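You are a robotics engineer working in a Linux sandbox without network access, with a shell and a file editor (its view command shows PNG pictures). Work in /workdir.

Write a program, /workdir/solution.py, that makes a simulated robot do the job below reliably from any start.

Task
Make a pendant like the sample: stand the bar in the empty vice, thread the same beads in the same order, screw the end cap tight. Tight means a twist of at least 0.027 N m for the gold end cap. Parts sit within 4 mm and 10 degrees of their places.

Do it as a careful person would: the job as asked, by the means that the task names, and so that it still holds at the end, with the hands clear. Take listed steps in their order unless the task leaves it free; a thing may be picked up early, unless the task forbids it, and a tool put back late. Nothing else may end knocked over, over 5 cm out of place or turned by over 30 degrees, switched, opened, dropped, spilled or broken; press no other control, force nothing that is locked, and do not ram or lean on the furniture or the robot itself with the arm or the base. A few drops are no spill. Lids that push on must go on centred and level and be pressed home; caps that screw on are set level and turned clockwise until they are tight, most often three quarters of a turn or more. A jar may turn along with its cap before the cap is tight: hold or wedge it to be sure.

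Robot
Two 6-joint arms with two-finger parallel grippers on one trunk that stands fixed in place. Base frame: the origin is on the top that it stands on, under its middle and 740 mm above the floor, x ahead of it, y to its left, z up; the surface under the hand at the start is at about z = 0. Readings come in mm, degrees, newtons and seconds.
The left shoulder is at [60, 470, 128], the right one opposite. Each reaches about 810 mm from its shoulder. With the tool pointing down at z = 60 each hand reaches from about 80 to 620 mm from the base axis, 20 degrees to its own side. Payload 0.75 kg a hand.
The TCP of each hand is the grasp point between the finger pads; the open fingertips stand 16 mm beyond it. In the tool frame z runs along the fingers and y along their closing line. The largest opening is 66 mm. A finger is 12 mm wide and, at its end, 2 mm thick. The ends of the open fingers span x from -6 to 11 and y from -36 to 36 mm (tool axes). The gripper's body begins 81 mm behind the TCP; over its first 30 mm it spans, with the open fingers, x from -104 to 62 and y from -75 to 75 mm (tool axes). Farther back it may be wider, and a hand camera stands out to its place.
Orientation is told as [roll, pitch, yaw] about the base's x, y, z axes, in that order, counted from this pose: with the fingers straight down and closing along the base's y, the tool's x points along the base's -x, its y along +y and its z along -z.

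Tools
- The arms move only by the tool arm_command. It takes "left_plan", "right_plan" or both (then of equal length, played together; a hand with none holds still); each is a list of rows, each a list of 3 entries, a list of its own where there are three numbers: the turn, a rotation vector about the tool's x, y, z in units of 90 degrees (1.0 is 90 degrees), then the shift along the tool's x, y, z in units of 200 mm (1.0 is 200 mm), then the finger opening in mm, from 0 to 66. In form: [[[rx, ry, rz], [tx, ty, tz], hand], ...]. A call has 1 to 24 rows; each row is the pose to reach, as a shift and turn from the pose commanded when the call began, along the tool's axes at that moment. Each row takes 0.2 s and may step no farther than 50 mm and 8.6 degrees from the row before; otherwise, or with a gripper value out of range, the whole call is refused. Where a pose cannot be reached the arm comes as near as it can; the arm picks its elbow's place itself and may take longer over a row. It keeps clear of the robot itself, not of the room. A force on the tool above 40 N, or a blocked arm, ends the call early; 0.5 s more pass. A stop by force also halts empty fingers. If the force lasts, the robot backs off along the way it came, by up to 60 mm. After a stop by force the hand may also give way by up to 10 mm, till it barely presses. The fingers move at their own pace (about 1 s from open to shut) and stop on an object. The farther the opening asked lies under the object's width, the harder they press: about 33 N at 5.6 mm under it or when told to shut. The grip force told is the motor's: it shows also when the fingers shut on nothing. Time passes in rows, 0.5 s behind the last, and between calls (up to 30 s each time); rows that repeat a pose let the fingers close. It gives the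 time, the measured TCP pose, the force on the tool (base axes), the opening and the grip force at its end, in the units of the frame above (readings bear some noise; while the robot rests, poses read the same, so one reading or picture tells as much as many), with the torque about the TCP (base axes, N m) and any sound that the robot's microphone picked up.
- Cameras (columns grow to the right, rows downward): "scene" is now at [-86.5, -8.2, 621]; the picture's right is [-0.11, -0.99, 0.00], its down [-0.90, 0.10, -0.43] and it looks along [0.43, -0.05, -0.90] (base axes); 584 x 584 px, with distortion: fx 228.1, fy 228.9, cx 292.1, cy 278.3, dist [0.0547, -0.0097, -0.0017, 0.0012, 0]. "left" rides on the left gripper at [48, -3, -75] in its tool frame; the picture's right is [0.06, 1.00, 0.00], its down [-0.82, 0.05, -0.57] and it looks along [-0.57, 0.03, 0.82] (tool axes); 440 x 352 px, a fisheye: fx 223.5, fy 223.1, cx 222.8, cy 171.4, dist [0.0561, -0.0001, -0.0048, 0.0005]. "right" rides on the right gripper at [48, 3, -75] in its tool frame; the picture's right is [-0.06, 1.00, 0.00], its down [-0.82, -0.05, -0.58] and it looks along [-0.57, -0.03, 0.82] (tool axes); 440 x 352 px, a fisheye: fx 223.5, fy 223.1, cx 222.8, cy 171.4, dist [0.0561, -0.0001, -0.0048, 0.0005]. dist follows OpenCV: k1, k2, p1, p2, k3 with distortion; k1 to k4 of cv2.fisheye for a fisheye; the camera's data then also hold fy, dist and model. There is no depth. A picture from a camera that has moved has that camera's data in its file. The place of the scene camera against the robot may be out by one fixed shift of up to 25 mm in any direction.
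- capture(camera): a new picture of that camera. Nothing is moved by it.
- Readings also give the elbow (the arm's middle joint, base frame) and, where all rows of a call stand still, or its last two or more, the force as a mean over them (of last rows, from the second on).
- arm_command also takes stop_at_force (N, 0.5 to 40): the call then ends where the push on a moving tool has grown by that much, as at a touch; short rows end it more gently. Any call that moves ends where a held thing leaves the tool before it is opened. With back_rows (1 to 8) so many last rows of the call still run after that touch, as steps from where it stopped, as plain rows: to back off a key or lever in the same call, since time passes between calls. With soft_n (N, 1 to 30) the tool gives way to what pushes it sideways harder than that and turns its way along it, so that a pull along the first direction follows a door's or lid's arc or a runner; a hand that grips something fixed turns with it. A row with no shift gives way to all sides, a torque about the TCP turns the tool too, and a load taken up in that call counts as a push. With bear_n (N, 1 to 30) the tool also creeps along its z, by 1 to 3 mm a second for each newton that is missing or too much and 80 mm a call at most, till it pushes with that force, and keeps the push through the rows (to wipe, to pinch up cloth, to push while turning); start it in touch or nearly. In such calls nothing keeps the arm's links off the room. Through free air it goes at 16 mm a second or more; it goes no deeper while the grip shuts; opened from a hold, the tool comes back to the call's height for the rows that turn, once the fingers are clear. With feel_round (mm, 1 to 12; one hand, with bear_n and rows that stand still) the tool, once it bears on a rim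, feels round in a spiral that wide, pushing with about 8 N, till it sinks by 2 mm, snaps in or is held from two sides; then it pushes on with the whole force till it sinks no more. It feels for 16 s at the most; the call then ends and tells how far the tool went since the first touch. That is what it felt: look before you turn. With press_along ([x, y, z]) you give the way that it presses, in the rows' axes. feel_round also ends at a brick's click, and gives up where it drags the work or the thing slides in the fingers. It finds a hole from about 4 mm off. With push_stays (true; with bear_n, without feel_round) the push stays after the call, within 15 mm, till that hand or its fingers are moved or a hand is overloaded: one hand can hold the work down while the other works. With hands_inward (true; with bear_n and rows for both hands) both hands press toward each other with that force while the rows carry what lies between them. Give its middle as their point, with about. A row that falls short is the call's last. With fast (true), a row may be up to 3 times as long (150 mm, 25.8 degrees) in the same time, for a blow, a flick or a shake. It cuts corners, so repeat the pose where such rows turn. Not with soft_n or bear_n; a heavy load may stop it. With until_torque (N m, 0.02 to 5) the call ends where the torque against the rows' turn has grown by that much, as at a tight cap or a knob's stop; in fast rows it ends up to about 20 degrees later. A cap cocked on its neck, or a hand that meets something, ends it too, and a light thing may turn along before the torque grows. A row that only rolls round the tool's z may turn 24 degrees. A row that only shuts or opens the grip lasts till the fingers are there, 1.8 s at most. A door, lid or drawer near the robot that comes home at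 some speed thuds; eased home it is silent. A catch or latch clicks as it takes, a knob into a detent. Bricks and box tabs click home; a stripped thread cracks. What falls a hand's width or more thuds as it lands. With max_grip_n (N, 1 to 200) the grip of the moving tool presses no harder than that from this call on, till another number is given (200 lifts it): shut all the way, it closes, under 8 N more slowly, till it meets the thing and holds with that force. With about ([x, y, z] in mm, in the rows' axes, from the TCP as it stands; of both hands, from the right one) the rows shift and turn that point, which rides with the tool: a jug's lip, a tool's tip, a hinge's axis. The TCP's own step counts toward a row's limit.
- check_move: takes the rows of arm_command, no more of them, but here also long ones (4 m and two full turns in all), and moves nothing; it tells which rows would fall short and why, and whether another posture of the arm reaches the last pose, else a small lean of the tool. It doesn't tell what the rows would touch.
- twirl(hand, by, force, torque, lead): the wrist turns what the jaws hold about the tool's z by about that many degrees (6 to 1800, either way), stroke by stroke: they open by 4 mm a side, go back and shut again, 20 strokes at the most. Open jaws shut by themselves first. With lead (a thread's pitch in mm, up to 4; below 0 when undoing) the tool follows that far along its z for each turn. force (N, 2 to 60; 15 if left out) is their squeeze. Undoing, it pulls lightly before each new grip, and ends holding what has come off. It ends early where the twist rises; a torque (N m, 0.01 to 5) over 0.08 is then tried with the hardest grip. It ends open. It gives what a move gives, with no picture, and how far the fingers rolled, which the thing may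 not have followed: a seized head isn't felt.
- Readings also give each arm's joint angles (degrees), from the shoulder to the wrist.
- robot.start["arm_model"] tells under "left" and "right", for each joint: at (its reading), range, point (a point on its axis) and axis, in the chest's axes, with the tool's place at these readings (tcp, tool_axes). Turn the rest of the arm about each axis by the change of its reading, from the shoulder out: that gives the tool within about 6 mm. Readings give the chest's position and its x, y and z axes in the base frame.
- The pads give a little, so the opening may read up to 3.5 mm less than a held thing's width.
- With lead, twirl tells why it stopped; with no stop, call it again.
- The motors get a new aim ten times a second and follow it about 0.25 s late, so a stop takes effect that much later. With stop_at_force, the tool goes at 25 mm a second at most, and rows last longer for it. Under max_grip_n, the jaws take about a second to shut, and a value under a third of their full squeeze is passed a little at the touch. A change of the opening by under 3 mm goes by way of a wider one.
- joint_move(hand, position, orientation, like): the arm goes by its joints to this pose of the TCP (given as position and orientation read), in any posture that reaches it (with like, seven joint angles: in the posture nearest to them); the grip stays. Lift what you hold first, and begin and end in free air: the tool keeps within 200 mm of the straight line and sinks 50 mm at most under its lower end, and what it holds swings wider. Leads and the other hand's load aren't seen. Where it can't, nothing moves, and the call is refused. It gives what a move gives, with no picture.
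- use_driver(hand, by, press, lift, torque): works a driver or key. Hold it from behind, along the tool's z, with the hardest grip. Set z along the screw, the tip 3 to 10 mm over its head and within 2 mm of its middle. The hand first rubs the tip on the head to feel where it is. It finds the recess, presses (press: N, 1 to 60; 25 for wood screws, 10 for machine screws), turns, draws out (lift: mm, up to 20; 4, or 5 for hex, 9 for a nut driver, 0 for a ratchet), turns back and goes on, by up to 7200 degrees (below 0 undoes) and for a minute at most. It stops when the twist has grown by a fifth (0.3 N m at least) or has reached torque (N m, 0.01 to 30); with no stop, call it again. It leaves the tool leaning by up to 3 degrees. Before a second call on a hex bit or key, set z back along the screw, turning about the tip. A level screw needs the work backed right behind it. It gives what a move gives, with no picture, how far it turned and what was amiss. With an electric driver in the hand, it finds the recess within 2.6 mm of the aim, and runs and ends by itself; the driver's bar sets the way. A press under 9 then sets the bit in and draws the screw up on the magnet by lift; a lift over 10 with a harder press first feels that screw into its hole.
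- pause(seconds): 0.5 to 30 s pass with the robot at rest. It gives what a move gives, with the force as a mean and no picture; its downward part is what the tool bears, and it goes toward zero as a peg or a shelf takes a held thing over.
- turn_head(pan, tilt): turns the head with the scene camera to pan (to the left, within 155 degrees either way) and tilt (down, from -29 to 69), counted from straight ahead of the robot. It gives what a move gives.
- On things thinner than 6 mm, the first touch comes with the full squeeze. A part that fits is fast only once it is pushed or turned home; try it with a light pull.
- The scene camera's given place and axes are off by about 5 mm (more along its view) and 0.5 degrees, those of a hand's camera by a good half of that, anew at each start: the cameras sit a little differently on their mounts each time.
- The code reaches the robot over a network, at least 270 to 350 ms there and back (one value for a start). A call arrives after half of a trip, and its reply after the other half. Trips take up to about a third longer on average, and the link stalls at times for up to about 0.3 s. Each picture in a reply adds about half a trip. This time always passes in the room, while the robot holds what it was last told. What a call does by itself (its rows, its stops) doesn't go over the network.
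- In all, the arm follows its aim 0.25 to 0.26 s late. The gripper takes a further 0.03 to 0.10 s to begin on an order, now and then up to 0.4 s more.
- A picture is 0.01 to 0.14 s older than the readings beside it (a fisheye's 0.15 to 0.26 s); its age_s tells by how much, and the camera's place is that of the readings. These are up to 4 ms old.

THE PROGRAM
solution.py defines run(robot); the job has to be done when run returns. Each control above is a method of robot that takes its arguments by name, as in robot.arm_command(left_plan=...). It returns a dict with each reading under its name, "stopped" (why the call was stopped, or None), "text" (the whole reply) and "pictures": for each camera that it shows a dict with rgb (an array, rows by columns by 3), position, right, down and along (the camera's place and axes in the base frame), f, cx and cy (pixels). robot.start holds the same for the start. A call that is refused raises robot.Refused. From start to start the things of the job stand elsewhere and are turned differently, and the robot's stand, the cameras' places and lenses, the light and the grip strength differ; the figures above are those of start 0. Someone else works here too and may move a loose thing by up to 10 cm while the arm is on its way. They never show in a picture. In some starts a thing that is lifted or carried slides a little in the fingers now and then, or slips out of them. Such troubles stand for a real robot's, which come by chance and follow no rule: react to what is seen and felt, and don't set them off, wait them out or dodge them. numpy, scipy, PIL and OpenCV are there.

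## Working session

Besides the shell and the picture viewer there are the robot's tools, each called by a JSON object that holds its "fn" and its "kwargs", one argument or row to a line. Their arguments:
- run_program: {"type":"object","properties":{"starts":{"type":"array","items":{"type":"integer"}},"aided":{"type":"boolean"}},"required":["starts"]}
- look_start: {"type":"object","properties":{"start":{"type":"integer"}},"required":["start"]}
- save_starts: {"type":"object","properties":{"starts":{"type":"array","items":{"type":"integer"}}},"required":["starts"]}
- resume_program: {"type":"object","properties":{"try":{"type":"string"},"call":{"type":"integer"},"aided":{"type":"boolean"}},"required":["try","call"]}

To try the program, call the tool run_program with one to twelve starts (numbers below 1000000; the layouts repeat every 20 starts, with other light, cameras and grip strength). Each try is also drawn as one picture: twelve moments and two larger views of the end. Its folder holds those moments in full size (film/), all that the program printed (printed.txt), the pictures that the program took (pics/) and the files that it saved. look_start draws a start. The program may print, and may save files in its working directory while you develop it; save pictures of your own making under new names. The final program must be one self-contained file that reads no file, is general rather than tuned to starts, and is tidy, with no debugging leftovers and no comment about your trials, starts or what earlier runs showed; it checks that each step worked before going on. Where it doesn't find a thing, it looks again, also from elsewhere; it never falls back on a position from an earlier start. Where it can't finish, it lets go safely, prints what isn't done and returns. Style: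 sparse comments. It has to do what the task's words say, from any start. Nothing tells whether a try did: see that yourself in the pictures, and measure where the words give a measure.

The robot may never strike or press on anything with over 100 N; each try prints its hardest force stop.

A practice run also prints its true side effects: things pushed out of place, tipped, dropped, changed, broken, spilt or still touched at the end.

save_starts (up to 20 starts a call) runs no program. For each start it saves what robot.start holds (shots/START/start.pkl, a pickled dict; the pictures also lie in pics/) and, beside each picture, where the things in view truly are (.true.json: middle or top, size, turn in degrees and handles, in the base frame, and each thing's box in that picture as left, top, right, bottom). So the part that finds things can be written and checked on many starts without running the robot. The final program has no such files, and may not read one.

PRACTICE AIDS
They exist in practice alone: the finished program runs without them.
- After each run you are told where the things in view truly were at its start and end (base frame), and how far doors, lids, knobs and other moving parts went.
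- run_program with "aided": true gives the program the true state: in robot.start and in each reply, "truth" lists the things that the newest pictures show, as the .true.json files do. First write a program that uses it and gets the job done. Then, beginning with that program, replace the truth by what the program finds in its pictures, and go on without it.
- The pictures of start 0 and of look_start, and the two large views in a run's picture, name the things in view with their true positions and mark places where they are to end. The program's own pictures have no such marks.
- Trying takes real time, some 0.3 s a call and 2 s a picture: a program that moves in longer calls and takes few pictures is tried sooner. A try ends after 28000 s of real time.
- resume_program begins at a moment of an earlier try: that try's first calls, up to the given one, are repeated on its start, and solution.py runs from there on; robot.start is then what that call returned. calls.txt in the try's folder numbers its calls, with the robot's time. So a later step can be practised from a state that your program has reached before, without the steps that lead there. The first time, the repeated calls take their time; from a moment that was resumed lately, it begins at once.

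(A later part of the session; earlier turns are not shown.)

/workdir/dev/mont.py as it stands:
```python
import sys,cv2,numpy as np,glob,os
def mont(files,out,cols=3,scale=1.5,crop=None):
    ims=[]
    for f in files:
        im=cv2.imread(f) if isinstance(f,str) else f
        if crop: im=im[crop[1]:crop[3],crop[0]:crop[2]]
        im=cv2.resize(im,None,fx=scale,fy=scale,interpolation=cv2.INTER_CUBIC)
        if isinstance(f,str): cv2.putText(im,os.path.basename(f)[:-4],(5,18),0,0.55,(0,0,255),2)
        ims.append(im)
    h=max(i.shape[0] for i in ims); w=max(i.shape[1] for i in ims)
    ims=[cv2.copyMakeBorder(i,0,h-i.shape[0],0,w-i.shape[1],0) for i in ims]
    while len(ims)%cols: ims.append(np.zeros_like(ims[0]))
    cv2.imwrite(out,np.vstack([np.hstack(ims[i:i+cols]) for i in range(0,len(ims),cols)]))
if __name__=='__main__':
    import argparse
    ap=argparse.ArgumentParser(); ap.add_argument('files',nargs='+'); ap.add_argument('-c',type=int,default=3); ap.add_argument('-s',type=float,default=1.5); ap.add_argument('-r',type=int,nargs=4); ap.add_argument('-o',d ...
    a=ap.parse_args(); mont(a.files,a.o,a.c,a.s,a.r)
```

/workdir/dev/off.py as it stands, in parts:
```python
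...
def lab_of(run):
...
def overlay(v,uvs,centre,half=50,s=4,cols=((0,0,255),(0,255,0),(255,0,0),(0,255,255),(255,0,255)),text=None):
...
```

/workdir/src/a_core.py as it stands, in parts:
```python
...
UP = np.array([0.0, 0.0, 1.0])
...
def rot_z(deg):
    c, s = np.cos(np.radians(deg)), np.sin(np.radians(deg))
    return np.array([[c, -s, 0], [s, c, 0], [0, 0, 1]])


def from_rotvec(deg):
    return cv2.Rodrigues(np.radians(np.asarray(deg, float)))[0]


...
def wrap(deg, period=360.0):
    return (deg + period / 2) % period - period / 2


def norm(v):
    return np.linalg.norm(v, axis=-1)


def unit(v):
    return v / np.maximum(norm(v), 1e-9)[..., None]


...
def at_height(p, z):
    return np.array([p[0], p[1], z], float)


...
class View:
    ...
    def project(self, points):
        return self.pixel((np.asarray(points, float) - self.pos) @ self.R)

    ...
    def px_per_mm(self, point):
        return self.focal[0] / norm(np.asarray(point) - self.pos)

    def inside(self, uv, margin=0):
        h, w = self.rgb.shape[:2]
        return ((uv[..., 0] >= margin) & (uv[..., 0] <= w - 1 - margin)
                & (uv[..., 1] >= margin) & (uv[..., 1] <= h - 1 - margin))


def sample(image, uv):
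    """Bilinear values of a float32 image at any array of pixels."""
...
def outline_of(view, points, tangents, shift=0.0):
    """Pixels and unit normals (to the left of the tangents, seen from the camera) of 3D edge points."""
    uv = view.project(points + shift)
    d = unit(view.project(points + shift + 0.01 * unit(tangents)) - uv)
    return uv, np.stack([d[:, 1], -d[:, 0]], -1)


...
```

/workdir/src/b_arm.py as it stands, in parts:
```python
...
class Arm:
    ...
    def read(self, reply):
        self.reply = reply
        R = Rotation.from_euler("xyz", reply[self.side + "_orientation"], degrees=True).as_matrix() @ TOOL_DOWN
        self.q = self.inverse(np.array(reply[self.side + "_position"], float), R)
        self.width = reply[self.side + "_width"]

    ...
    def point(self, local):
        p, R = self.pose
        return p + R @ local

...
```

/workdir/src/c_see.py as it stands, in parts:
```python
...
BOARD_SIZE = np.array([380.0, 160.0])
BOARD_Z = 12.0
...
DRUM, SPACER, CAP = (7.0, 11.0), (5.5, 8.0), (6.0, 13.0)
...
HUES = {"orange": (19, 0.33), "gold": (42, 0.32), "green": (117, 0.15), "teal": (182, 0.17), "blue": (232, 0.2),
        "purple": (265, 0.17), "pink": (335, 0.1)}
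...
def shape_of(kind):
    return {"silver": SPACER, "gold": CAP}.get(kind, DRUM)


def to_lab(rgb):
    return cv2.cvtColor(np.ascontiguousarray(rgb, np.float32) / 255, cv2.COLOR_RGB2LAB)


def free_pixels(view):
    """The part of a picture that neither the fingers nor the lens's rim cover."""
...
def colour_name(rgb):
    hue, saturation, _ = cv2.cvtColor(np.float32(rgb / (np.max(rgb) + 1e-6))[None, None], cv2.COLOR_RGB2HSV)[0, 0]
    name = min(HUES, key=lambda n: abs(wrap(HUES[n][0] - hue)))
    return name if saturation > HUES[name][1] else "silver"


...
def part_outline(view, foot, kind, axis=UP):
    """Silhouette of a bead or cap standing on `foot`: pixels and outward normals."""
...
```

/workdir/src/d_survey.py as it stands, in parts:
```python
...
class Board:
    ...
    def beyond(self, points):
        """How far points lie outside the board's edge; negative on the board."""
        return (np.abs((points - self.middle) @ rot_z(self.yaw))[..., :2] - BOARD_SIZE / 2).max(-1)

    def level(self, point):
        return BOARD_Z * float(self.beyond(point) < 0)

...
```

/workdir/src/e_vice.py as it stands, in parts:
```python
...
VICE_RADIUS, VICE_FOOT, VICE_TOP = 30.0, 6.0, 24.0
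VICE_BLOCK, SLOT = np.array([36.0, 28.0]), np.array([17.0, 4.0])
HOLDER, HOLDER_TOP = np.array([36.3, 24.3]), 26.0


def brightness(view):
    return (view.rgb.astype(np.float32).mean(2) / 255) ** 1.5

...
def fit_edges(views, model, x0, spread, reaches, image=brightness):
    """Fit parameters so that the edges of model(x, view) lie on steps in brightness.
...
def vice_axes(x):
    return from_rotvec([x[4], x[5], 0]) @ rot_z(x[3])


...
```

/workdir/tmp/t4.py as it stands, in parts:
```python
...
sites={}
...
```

View /workdir/tmp/m.png

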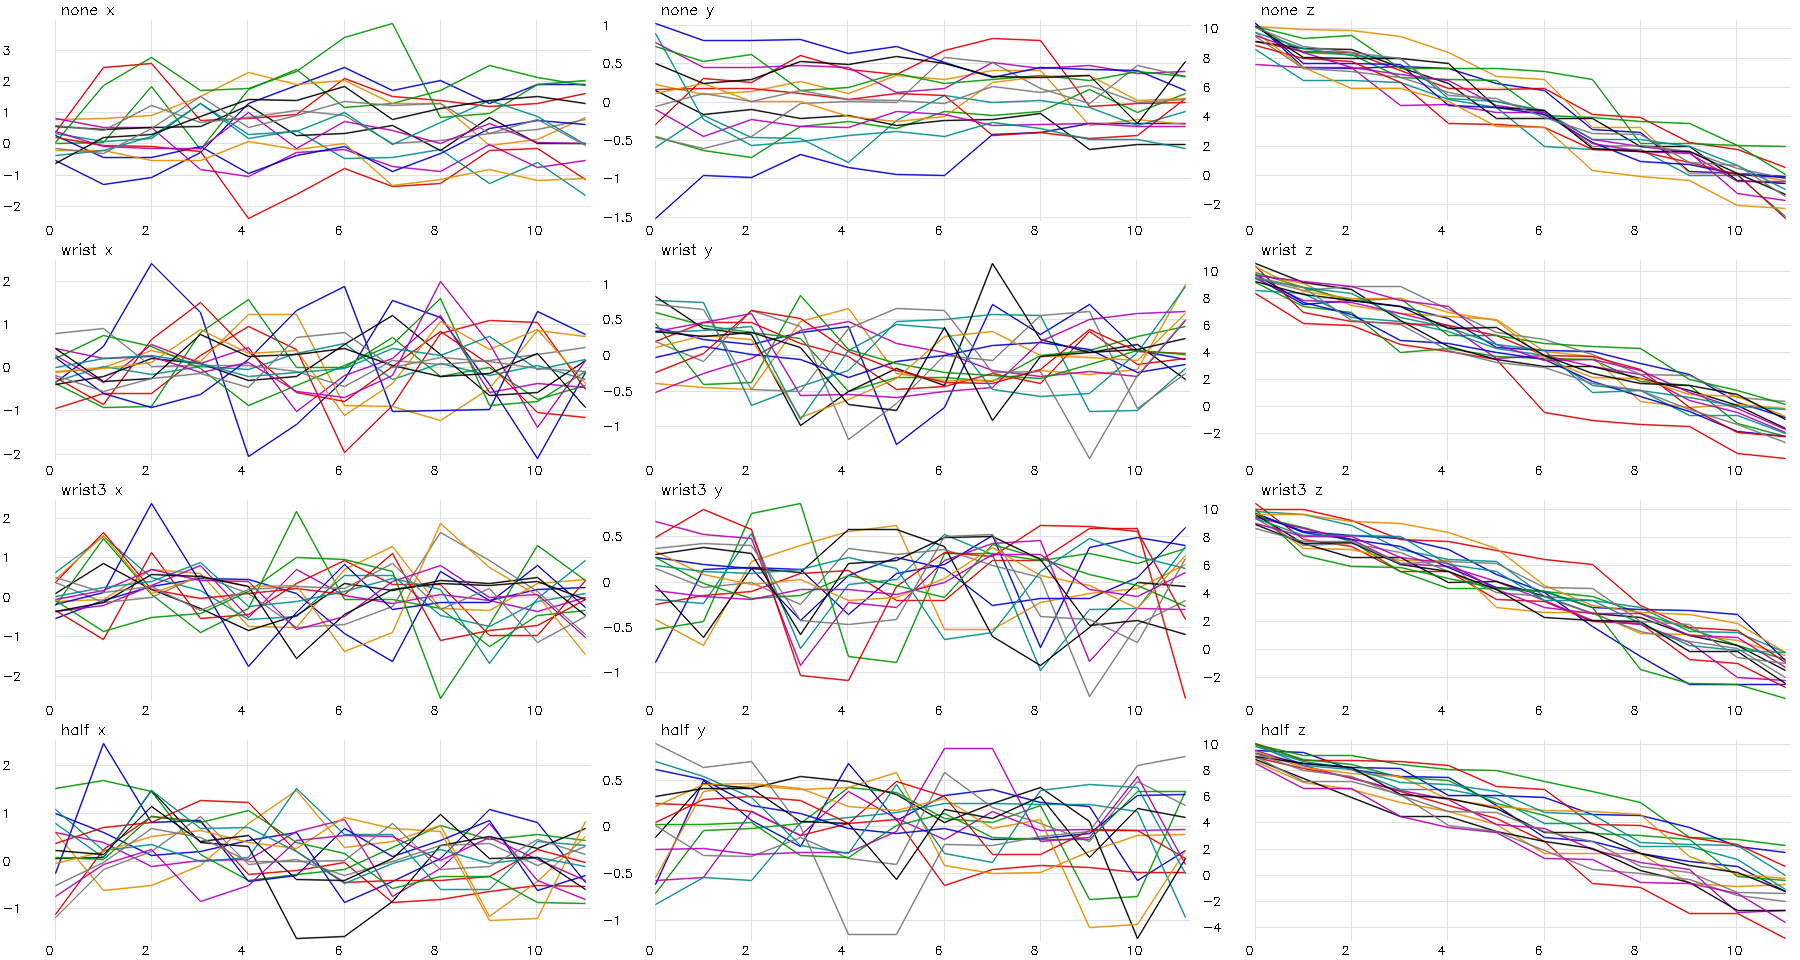

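```bash
cd /workdir && cat tmp/t4.py | head -40; cat dev/truth.py; cat > tmp/a.py <<'E'
exec(open('dev/off.py').read())
S=pickle.load(open('tmp/sites.pkl','rb'))
ims=[]
for st in (0,3,7,10,13,16):
    site,T,off=S[st]
    c=at_height(site.sample,75)
    def ob(v):
        d=c-v.pos; uv=v.project(c+UP*np.array([[-35],[0],[40]]))
        return (v.inside(uv,5).all() and (sample(free_pixels(v),uv)>.9).all())*np.hypot(*d[:2])/norm(d)**2
    for v in sorted(site.views,key=ob)[::-1][:6]:
        ims.append(overlay(v,[v.project(at_height(c,0)+UP*np.array([[42],[102],[115]]))],v.project(c),half=40,s=3,text=f'{st} {ob(v)*223:.2f}'))
mont(ims,'tmp/m.png',6,1)
E
python3 tmp/a.py
```

```text
exec(open('dev/off.py').read())
import time
S=pickle.load(open('tmp/spots.pkl','rb'))
sites={}
for st in range(20):
    arms,views,T=survey_of(st); t0=time.time()
    small_things=lambda v:S[st][views.index(v)]
    site=Site(list(arms.values())); site.views=views; site.survey(); board=site.board
    TT=[t for t in T if t['name'].endswith('bead') or 'cap' in t['name']]; C=np.array([t['centre'] for t in TT])
    pts=np.array([p.middle for p in site.parts[:7]])
    e=np.array([p-C[norm(C-p).argmin()] for p in pts]); off=np.median(e,0)
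    em=np.concatenate([((vw.project(board.place(l))-uv)*n).sum(1) for vw,l,uv,n in board.sights])
    real=[];false=[]
    for p in site.parts:
        k=norm(C+off-p.middle).argmin()
        if norm(C[k]+off-p.middle)<6: real.append((round(p.strength),p.kind if TT[k]['name'].startswith(p.kind) else p.kind+'!='+TT[k]['name']))
        else: false.append((round(p.strength),p.kind))
    print(st,'edge',np.percentile(em,[16,50,84]),'sd',e.std(0),round(time.time()-t0,1),len(real),[r for r in real if '!' in r[1]],'weakest',sorted(real)[:1],'false',false[:3],flush=True)
    sites[st]=(site,T,off)
pickle.dump(sites,open('tmp/sites.pkl','wb'))
import json,glob
def truth_of(st):
    T={}
    for f in glob.glob(f'/workdir/shots/{st%20}/pics/*.true.json'):
        j=json.load(open(f))
        for t in (j if isinstance(j,list) else j.get('things',j)):
            T[(t['name'],tuple(t['centre']))]=t
    return list(T.values())
```

View /workdir/tmp/m.png

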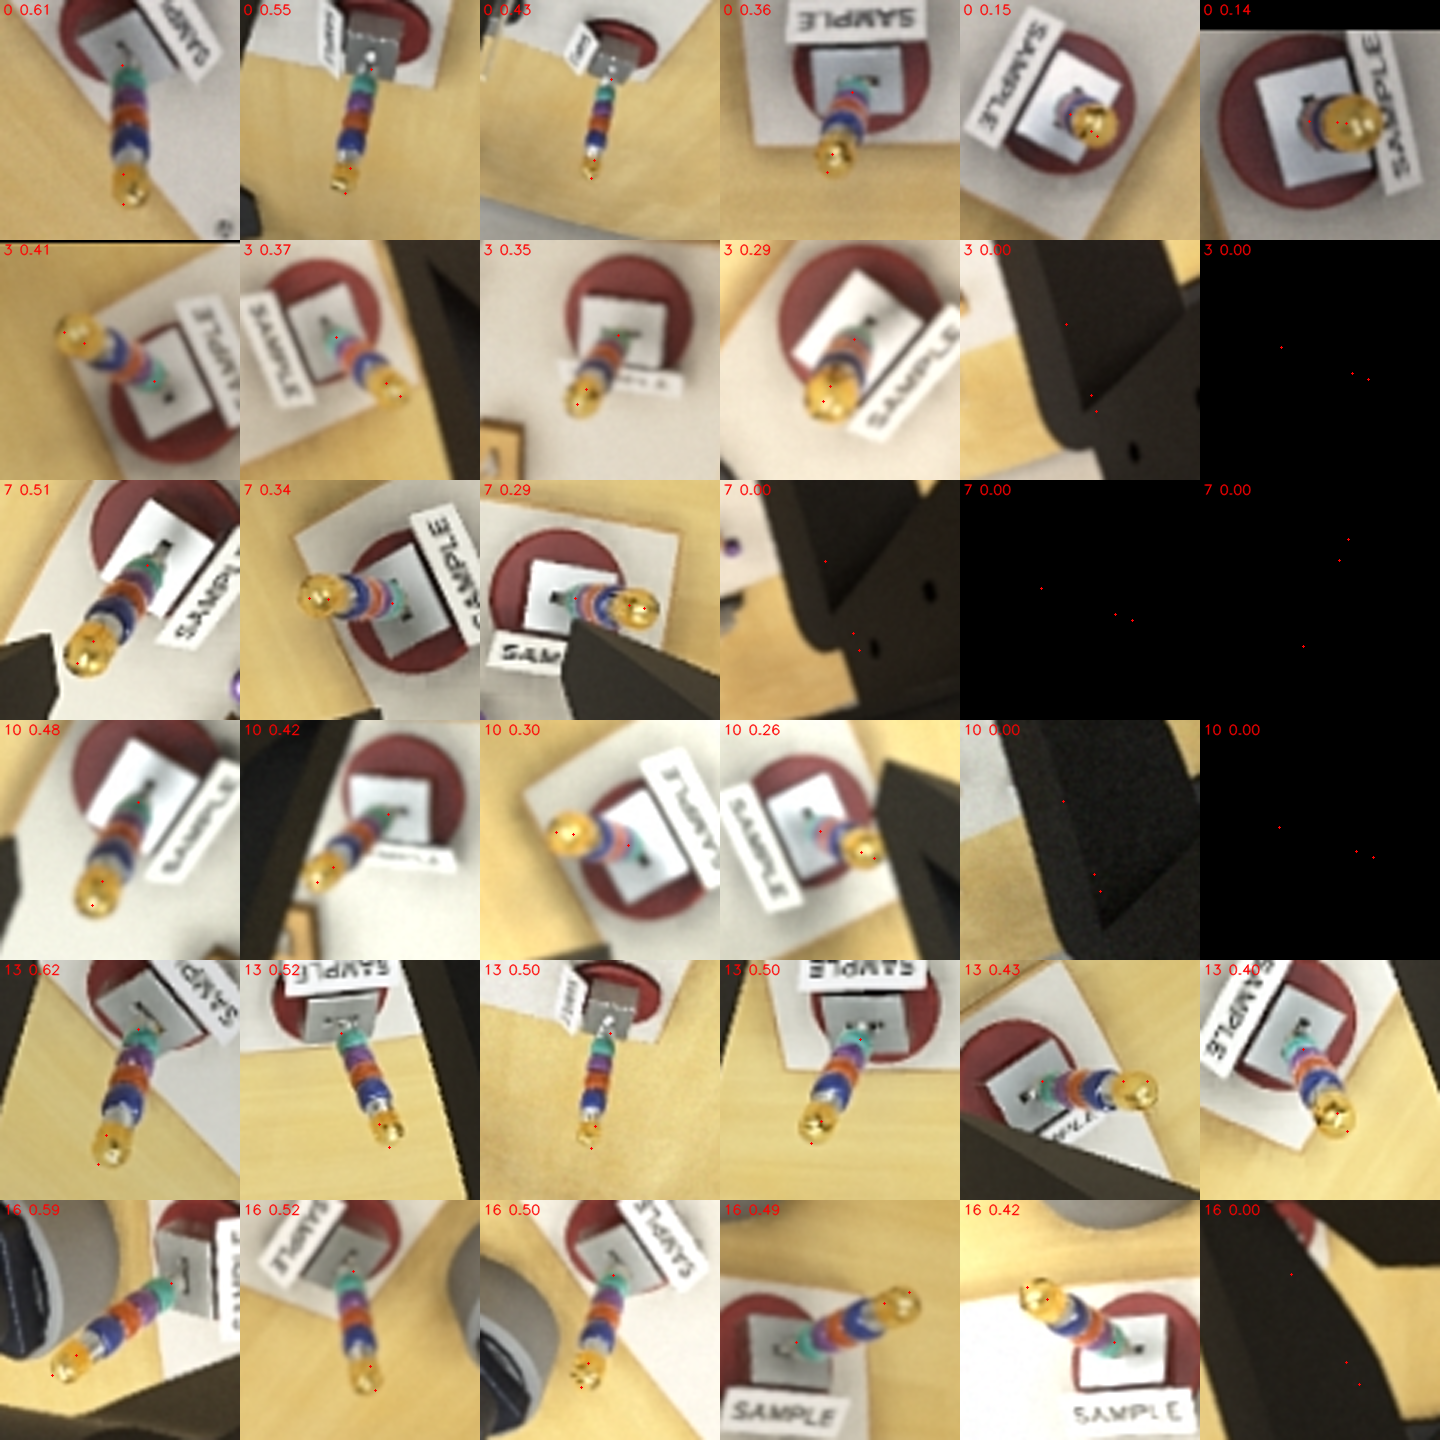

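```bash
cd /workdir && python3 - <<'E'
s=open('src/e_vice.py').read()
s=s.replace('''HOLDER, HOLDER_TOP = np.array([36.3, 24.3]), 26.0
''','''HOLDER, HOLDER_TOP = np.array([36.3, 24.3]), 26.0
# The bar from its foot up: half the tab's width, the depth in a slot, the collar's top, the rod's tip.
TAB, SEAT, COLLAR, BAR = 8.0, 12.0, 18.0, 85.0
ROD_RADIUS = 1.5
''')
s+='''

def nearest_views(views, point, count):
    """The views that show the point largest and unhidden."""
    def size(view):
        uv = view.project(point + 20 * np.array([[1, 0, 0], [-1, 0, 0], [0, 1, 0], [0, -1, 0]]))
        return view.px_per_mm(point) * (view.inside(uv, 4) * sample(free_pixels(view), uv)).mean() ** 2
    return sorted(views, key=size, reverse=True)[:count]


def place_vice(views, board, middle):
    """Fit a vice near `middle`: flat on the board, flat on the table, or propped on the board's edge."""
    views = nearest_views(views, middle, 4)
    out = board.outward(middle)
    guesses = [(board.level(middle), 0.0)]
    if -6 < board.beyond(middle) < VICE_RADIUS + 4:
        slope = np.degrees(np.arctan2(BOARD_Z, VICE_RADIUS + max(board.beyond(middle), 0)))
        guesses.append((VICE_RADIUS * np.sin(np.radians(slope)), slope))
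    fits = []
    for level, slope in guesses:
        tilt = slope * np.cross(UP, out)
        top = at_height(middle, level) + from_rotvec(tilt) @ UP * VICE_TOP
        spread = np.array([4, 4, 1, 20, 0.05, 0.05]) + (slope > 0) * np.array([0, 0, 1, 0, 3, 3])
        fits += [fit_edges(views, vice_edges, np.r_[top, yaw, tilt[:2]], spread, (7, 4, 2)) for yaw in range(0, 180, 30)]
    return max(fits, key=lambda fit: fit[1])


def stack_colours(views, foot, axis=UP):
    """For each mm up a pendant from its collar, the share of the views that see each colour there."""
    names = list(HUES) + ["silver"]
    heights = np.arange(0.5, BAR - COLLAR + 12)
    votes, total = np.zeros((len(heights), len(names))), np.zeros((len(heights), 1))
    for view in views:
        towards = view.pos - (foot + 35 * axis)
        front = unit(towards - axis * (towards @ axis))
        weight = (view.px_per_mm(foot + 35 * axis) * (unit(towards) @ front)) ** 4
        for turn in (-20, 0, 20):
            uv = view.project(foot + heights[:, None] * axis + 6.3 * from_rotvec(turn * axis) @ front)
            seen = view.inside(uv, 2) & (sample(free_pixels(view), uv) > 0.9)
            for k, rgb in zip(np.nonzero(seen)[0], sample(view.rgb.astype(np.float32), uv)[seen]):
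                votes[k, names.index(colour_name(rgb / view.arm.white))] += weight
                total[k] += weight
    return dict(zip(names, (votes / (total + 1e-9)).T))


def read_order(colours):
    """The beads, from the collar up, that best explain the colours below the cap."""
    best = {0: (0.0, [])}
    for top in range(1, int(BAR - COLLAR) - 2):
        options = []
        for kind in colours:
            low = top - int(shape_of(kind)[1])
            if kind != "gold" and low in best:
                options.append((best[low][0] + colours[kind][low:top].sum(), best[low][1] + [kind]))
        if options:
            best[top] = max(options)
    return max((score + colours["gold"][top:top + int(CAP[1])].sum(), order) for top, (score, order) in best.items())
'''
open('src/e_vice.py','w').write(s)
s=open('src/d_survey.py').read()
s=s.replace('''    def level(self, point):''','''    def outward(self, point):
        """The way off the board that is shortest from the point."""
        local = ((point - self.middle) @ rot_z(self.yaw))[:2]
        over = np.abs(local) - BOARD_SIZE / 2
        return unit(rot_z(self.yaw)[:, :2] @ (np.sign(local) * np.maximum(over, 1e-3 * (over == over.max()))))

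    def level(self, point):''')
open('src/d_survey.py','w').write(s)
E
cat > tmp/a.py <<'E'
exec(open('dev/off.py').read())
import time
S=pickle.load(open('tmp/sites.pkl','rb'))
for st in range(20):
    site,T,off=S[st]; t0=time.time()
    V,sh=place_vice(site.views,site.board,site.vice); t1=time.time()
    t=[t for t in T if t['name']=='bead vice'][0]
    c=V[:3]-vice_axes(V)@UP*12
    col=stack_colours(site.views,at_height(site.sample,42))
    sc,order=read_order(col)
    print(st,round(t1-t0,1),round(sh,2),c-off-t['centre'],round(wrap(V[3]-t['yaw'],180),1),round(norm(V[4:]),1),t['tilt'],round(float(site.board.beyond(c)),1),'|',round(sc,1),' '.join(order))
E
python3 tmp/a.py
```

```text
0 1.0 0.96 [-0.62  0.58 -0.43] -0.0 0.0 0 -21.1 | 54.6 silver teal purple orange blue silver
1 0.9 0.97 [-0.79 -0.16  0.27] 0.4 0.0 0 52.1 | 41.8 teal teal pink orange blue silver
2 1.2 0.97 [-1.09  0.04 -0.06] 0.2 0.0 0 -23.1 | 51.7 silver teal pink orange blue silver
3 1.3 0.92 [ 0.57 -0.07  0.68] -0.0 0.0 0 -25.1 | 50.0 silver teal pink orange blue silver
4 2.8 0.74 [-3.64  2.7   0.94] 0.8 13.4 14 23.2 | 45.1 silver teal purple orange blue silver
5 1.3 0.98 [-0.08 -0.85 -0.09] 0.7 0.0 0 -70.8 | 58.9 silver teal purple orange blue silver
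6 1.1 0.99 [ 0.91 -0.88  0.64] 0.6 0.0 0 46.5 | 54.5 silver teal purple orange blue silver
7 2.6 0.93 [ 3.43 -0.45  0.5 ] 0.1 12.6 13 26.0 | 56.7 silver teal pink orange blue silver
8 1.0 0.99 [ 0.23 -0.2  -0.13] 0.2 0.0 0 -44.1 | 62.1 silver teal purple orange blue silver
9 1.0 0.99 [-0.01 -0.24 -0.91] 0.3 0.0 0 56.0 | 46.2 silver teal purple orange blue silver
10 1.1 0.95 [ 1.52 -1.52 -0.6 ] -0.2 0.0 0 66.9 | 49.5 teal teal pink orange blue silver
11 1.8 0.95 [-0.69  0.49 -0.61] -0.1 12.2 12 29.6 | 57.6 silver teal pink orange blue silver
12 1.0 0.95 [ 1.52 -0.89 -0.15] -0.2 0.0 0 -39.0 | 59.5 silver teal purple orange blue silver
13 3.0 0.96 [-0.54 -0.4   0.43] 0.4 13.0 13 26.2 | 51.9 silver teal purple orange blue silver
14 0.9 0.98 [ 0.46 -0.59 -0.35] -0.5 0.0 0 44.1 | 59.4 silver teal purple orange blue silver
15 0.9 0.97 [ 0.79 -0.21 -0.3 ] -0.3 0.0 0 -47.9 | 60.1 silver teal purple orange blue silver
16 2.3 0.77 [0.08 1.19 1.25] 0.1 14.2 12 28.6 | 56.2 silver teal purple orange blue silver
17 1.4 0.95 [1.07 1.12 0.  ] -0.9 0.0 0 37.2 | 53.8 silver teal purple orange blue silver
18 1.6 0.92 [-0.09 -0.64  0.02] -0.6 0.0 0 -52.9 | 58.9 silver teal purple orange blue silver
19 1.2 0.99 [-1.89  0.74  0.09] 0.7 0.0 0 -27.8 | 40.0 silver teal silver silver orange silver silver
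```

```bash
cd /workdir && python3 - <<'E'
s=open('src/c_see.py').read()
s+='''

def edge_score(view, uv, normal):
    """How clearly the picture has an edge across each normal, whatever its sign."""
    if not hasattr(view, "slopes"):
        lab = cv2.GaussianBlur(to_lab(view.rgb), (0, 0), 0.6)
        gx, gy = cv2.Scharr(lab, -1, 1, 0) / 64, cv2.Scharr(lab, -1, 0, 1) / 64
        hidden = cv2.erode(free_pixels(view), np.ones((3, 3)), borderValue=0)[..., None]
        view.slopes = np.dstack([(gx * gx).sum(2), (gx * gy).sum(2), (gy * gy).sum(2)]) * hidden
    xx, xy, yy = np.moveaxis(sample(view.slopes, uv), -1, 0)
    across = np.maximum(xx * normal[..., 0] ** 2 + 2 * xy * normal[..., 0] * normal[..., 1] + yy * normal[..., 1] ** 2, 0)
    return np.log((1 + across) / (1 + 2 * np.maximum(xx + yy - across, 0) + 0.02 * across))


def grid(reach, step, heights=(0.0,)):
    t = np.arange(-round(reach / step), round(reach / step) + 1) * step
    return np.stack(np.meshgrid(t, t, heights, indexing="ij"), -1).reshape(-1, 3)


def climb(score, start, reach, step, heights=(0.0,)):
    """The point near `start` at which score(points) is highest, and that score."""
    for points in (grid(reach, step, heights), grid(step, step / 4)):
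        scores = score(start + points)
        start = start + points[scores.argmax()]
    return start, float(scores.max())


def part_score(view, kind, middles, axis=UP):
    """How well the silhouette of a part fits at each of some places close together."""
    middle = middles.mean(0)
    uv, normal = part_outline(view, middle - axis * shape_of(kind)[1] / 2, kind, axis)
    scale = norm(middle - view.pos) / norm(middles - view.pos)
    moved = view.project(middles)[:, None] + (uv - view.project(middle)) * scale[:, None, None]
    return edge_score(view, moved, normal).mean(1)
'''
open('src/c_see.py','w').write(s)
s=open('src/e_vice.py').read()
s=s.replace('''def stack_colours(''','''def rod_score(view, foot, tips, free):
    """How well the outline of the rod's free end fits, for each place of its tip."""
    axis = unit(tips - foot)[:, None]
    side = unit(np.cross(axis, (tips - view.pos)[:, None]))
    front = np.cross(side, axis)
    down = np.linspace(0.6, min(free, 24), 10)[:, None]
    turn = np.radians(np.arange(10, 171, 20))[:, None]
    rim, along = np.cos(turn) * side + np.sin(turn) * front, np.cos(turn) * front - np.sin(turn) * side
    points = tips[:, None] + np.concatenate([ROD_RADIUS * side - down * axis, -ROD_RADIUS * side - down * axis,
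                                             ROD_RADIUS * rim - 0.5 * axis], axis=1)
    tangents = np.concatenate([np.repeat(axis, 2 * len(down), axis=1), along], axis=1)
    return edge_score(view, *outline_of(view, points, tangents)).mean(1)


def stack_colours(''')
open('src/e_vice.py','w').write(s)
s=open('src/a_core.py').read()
s=s.replace("np.stack([d[:, 1], -d[:, 0]], -1)","np.stack([d[..., 1], -d[..., 0]], -1)")
open('src/a_core.py','w').write(s)
E
cat > tmp/a.py <<'E'
exec(open('dev/off.py').read())
import re,time
for st in (2,3,10,15):
    arms,views,conv=lab_of(f'017_start{st}')
    V=np.array(eval(re.search(r'V (\[.*\])',open(f'runs/017_start{st}/printed.txt').read())[1]))
    W={v.tag:v for v in views}
    for tags in ('234','23','047','168','0123467'):
        vs=[W['rod'+c] for c in tags]; t0=time.time()
        tip,sc=climb(lambda P:np.mean([rod_score(v,V[:3]-UP*8,P,60) for v in vs],axis=0),V[:3]+UP*73,7,.4,(-1,0,1))
        print(st,tags,tip-V[:3],round(sc,2),round(time.time()-t0,2))
E
python3 tmp/a.py
```

```text
2 234 [-3.6  0.9 72. ] 1.26 0.28
2 23 [-3.7  0.8 72. ] 1.37 0.08
2 047 [-3.9  2.5 74. ] 1.04 0.15
2 168 [-3.4  1.2 73. ] 0.75 0.18
2 0123467 [-3.5  1.2 73. ] 0.98 0.27
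3 234 [ 0.8 -2.  73. ] 1.13 0.16
3 23 [ 0.8 -2.  73. ] 1.08 0.07
3 047 [ 0.6 -1.5 74. ] 0.65 0.15
3 168 [ 0.4 -2.4 72. ] 0.6 0.16
3 0123467 [ 0.7 -2.  73. ] 0.69 0.26
10 234 [-1.4  3.8 72. ] 1.01 0.16
10 23 [-1.4  3.8 72. ] 1.22 0.08
10 047 [-3.1  4.5 72. ] 0.39 0.15
10 168 [-1.3  3.7 72. ] 0.56 0.16
10 0123467 [-1.4  3.7 72. ] 0.65 0.29
15 234 [-0.3 -0.1 73. ] 0.81 0.16
15 23 [-0.3 -0.1 72. ] 0.68 0.08
15 047 [-5.8  3.9 74. ] 0.78 0.16
15 168 [-0.2 -0.2 72. ] 1.08 0.18
15 0123467 [-0.2 -0.1 72. ] 0.81 0.29
```

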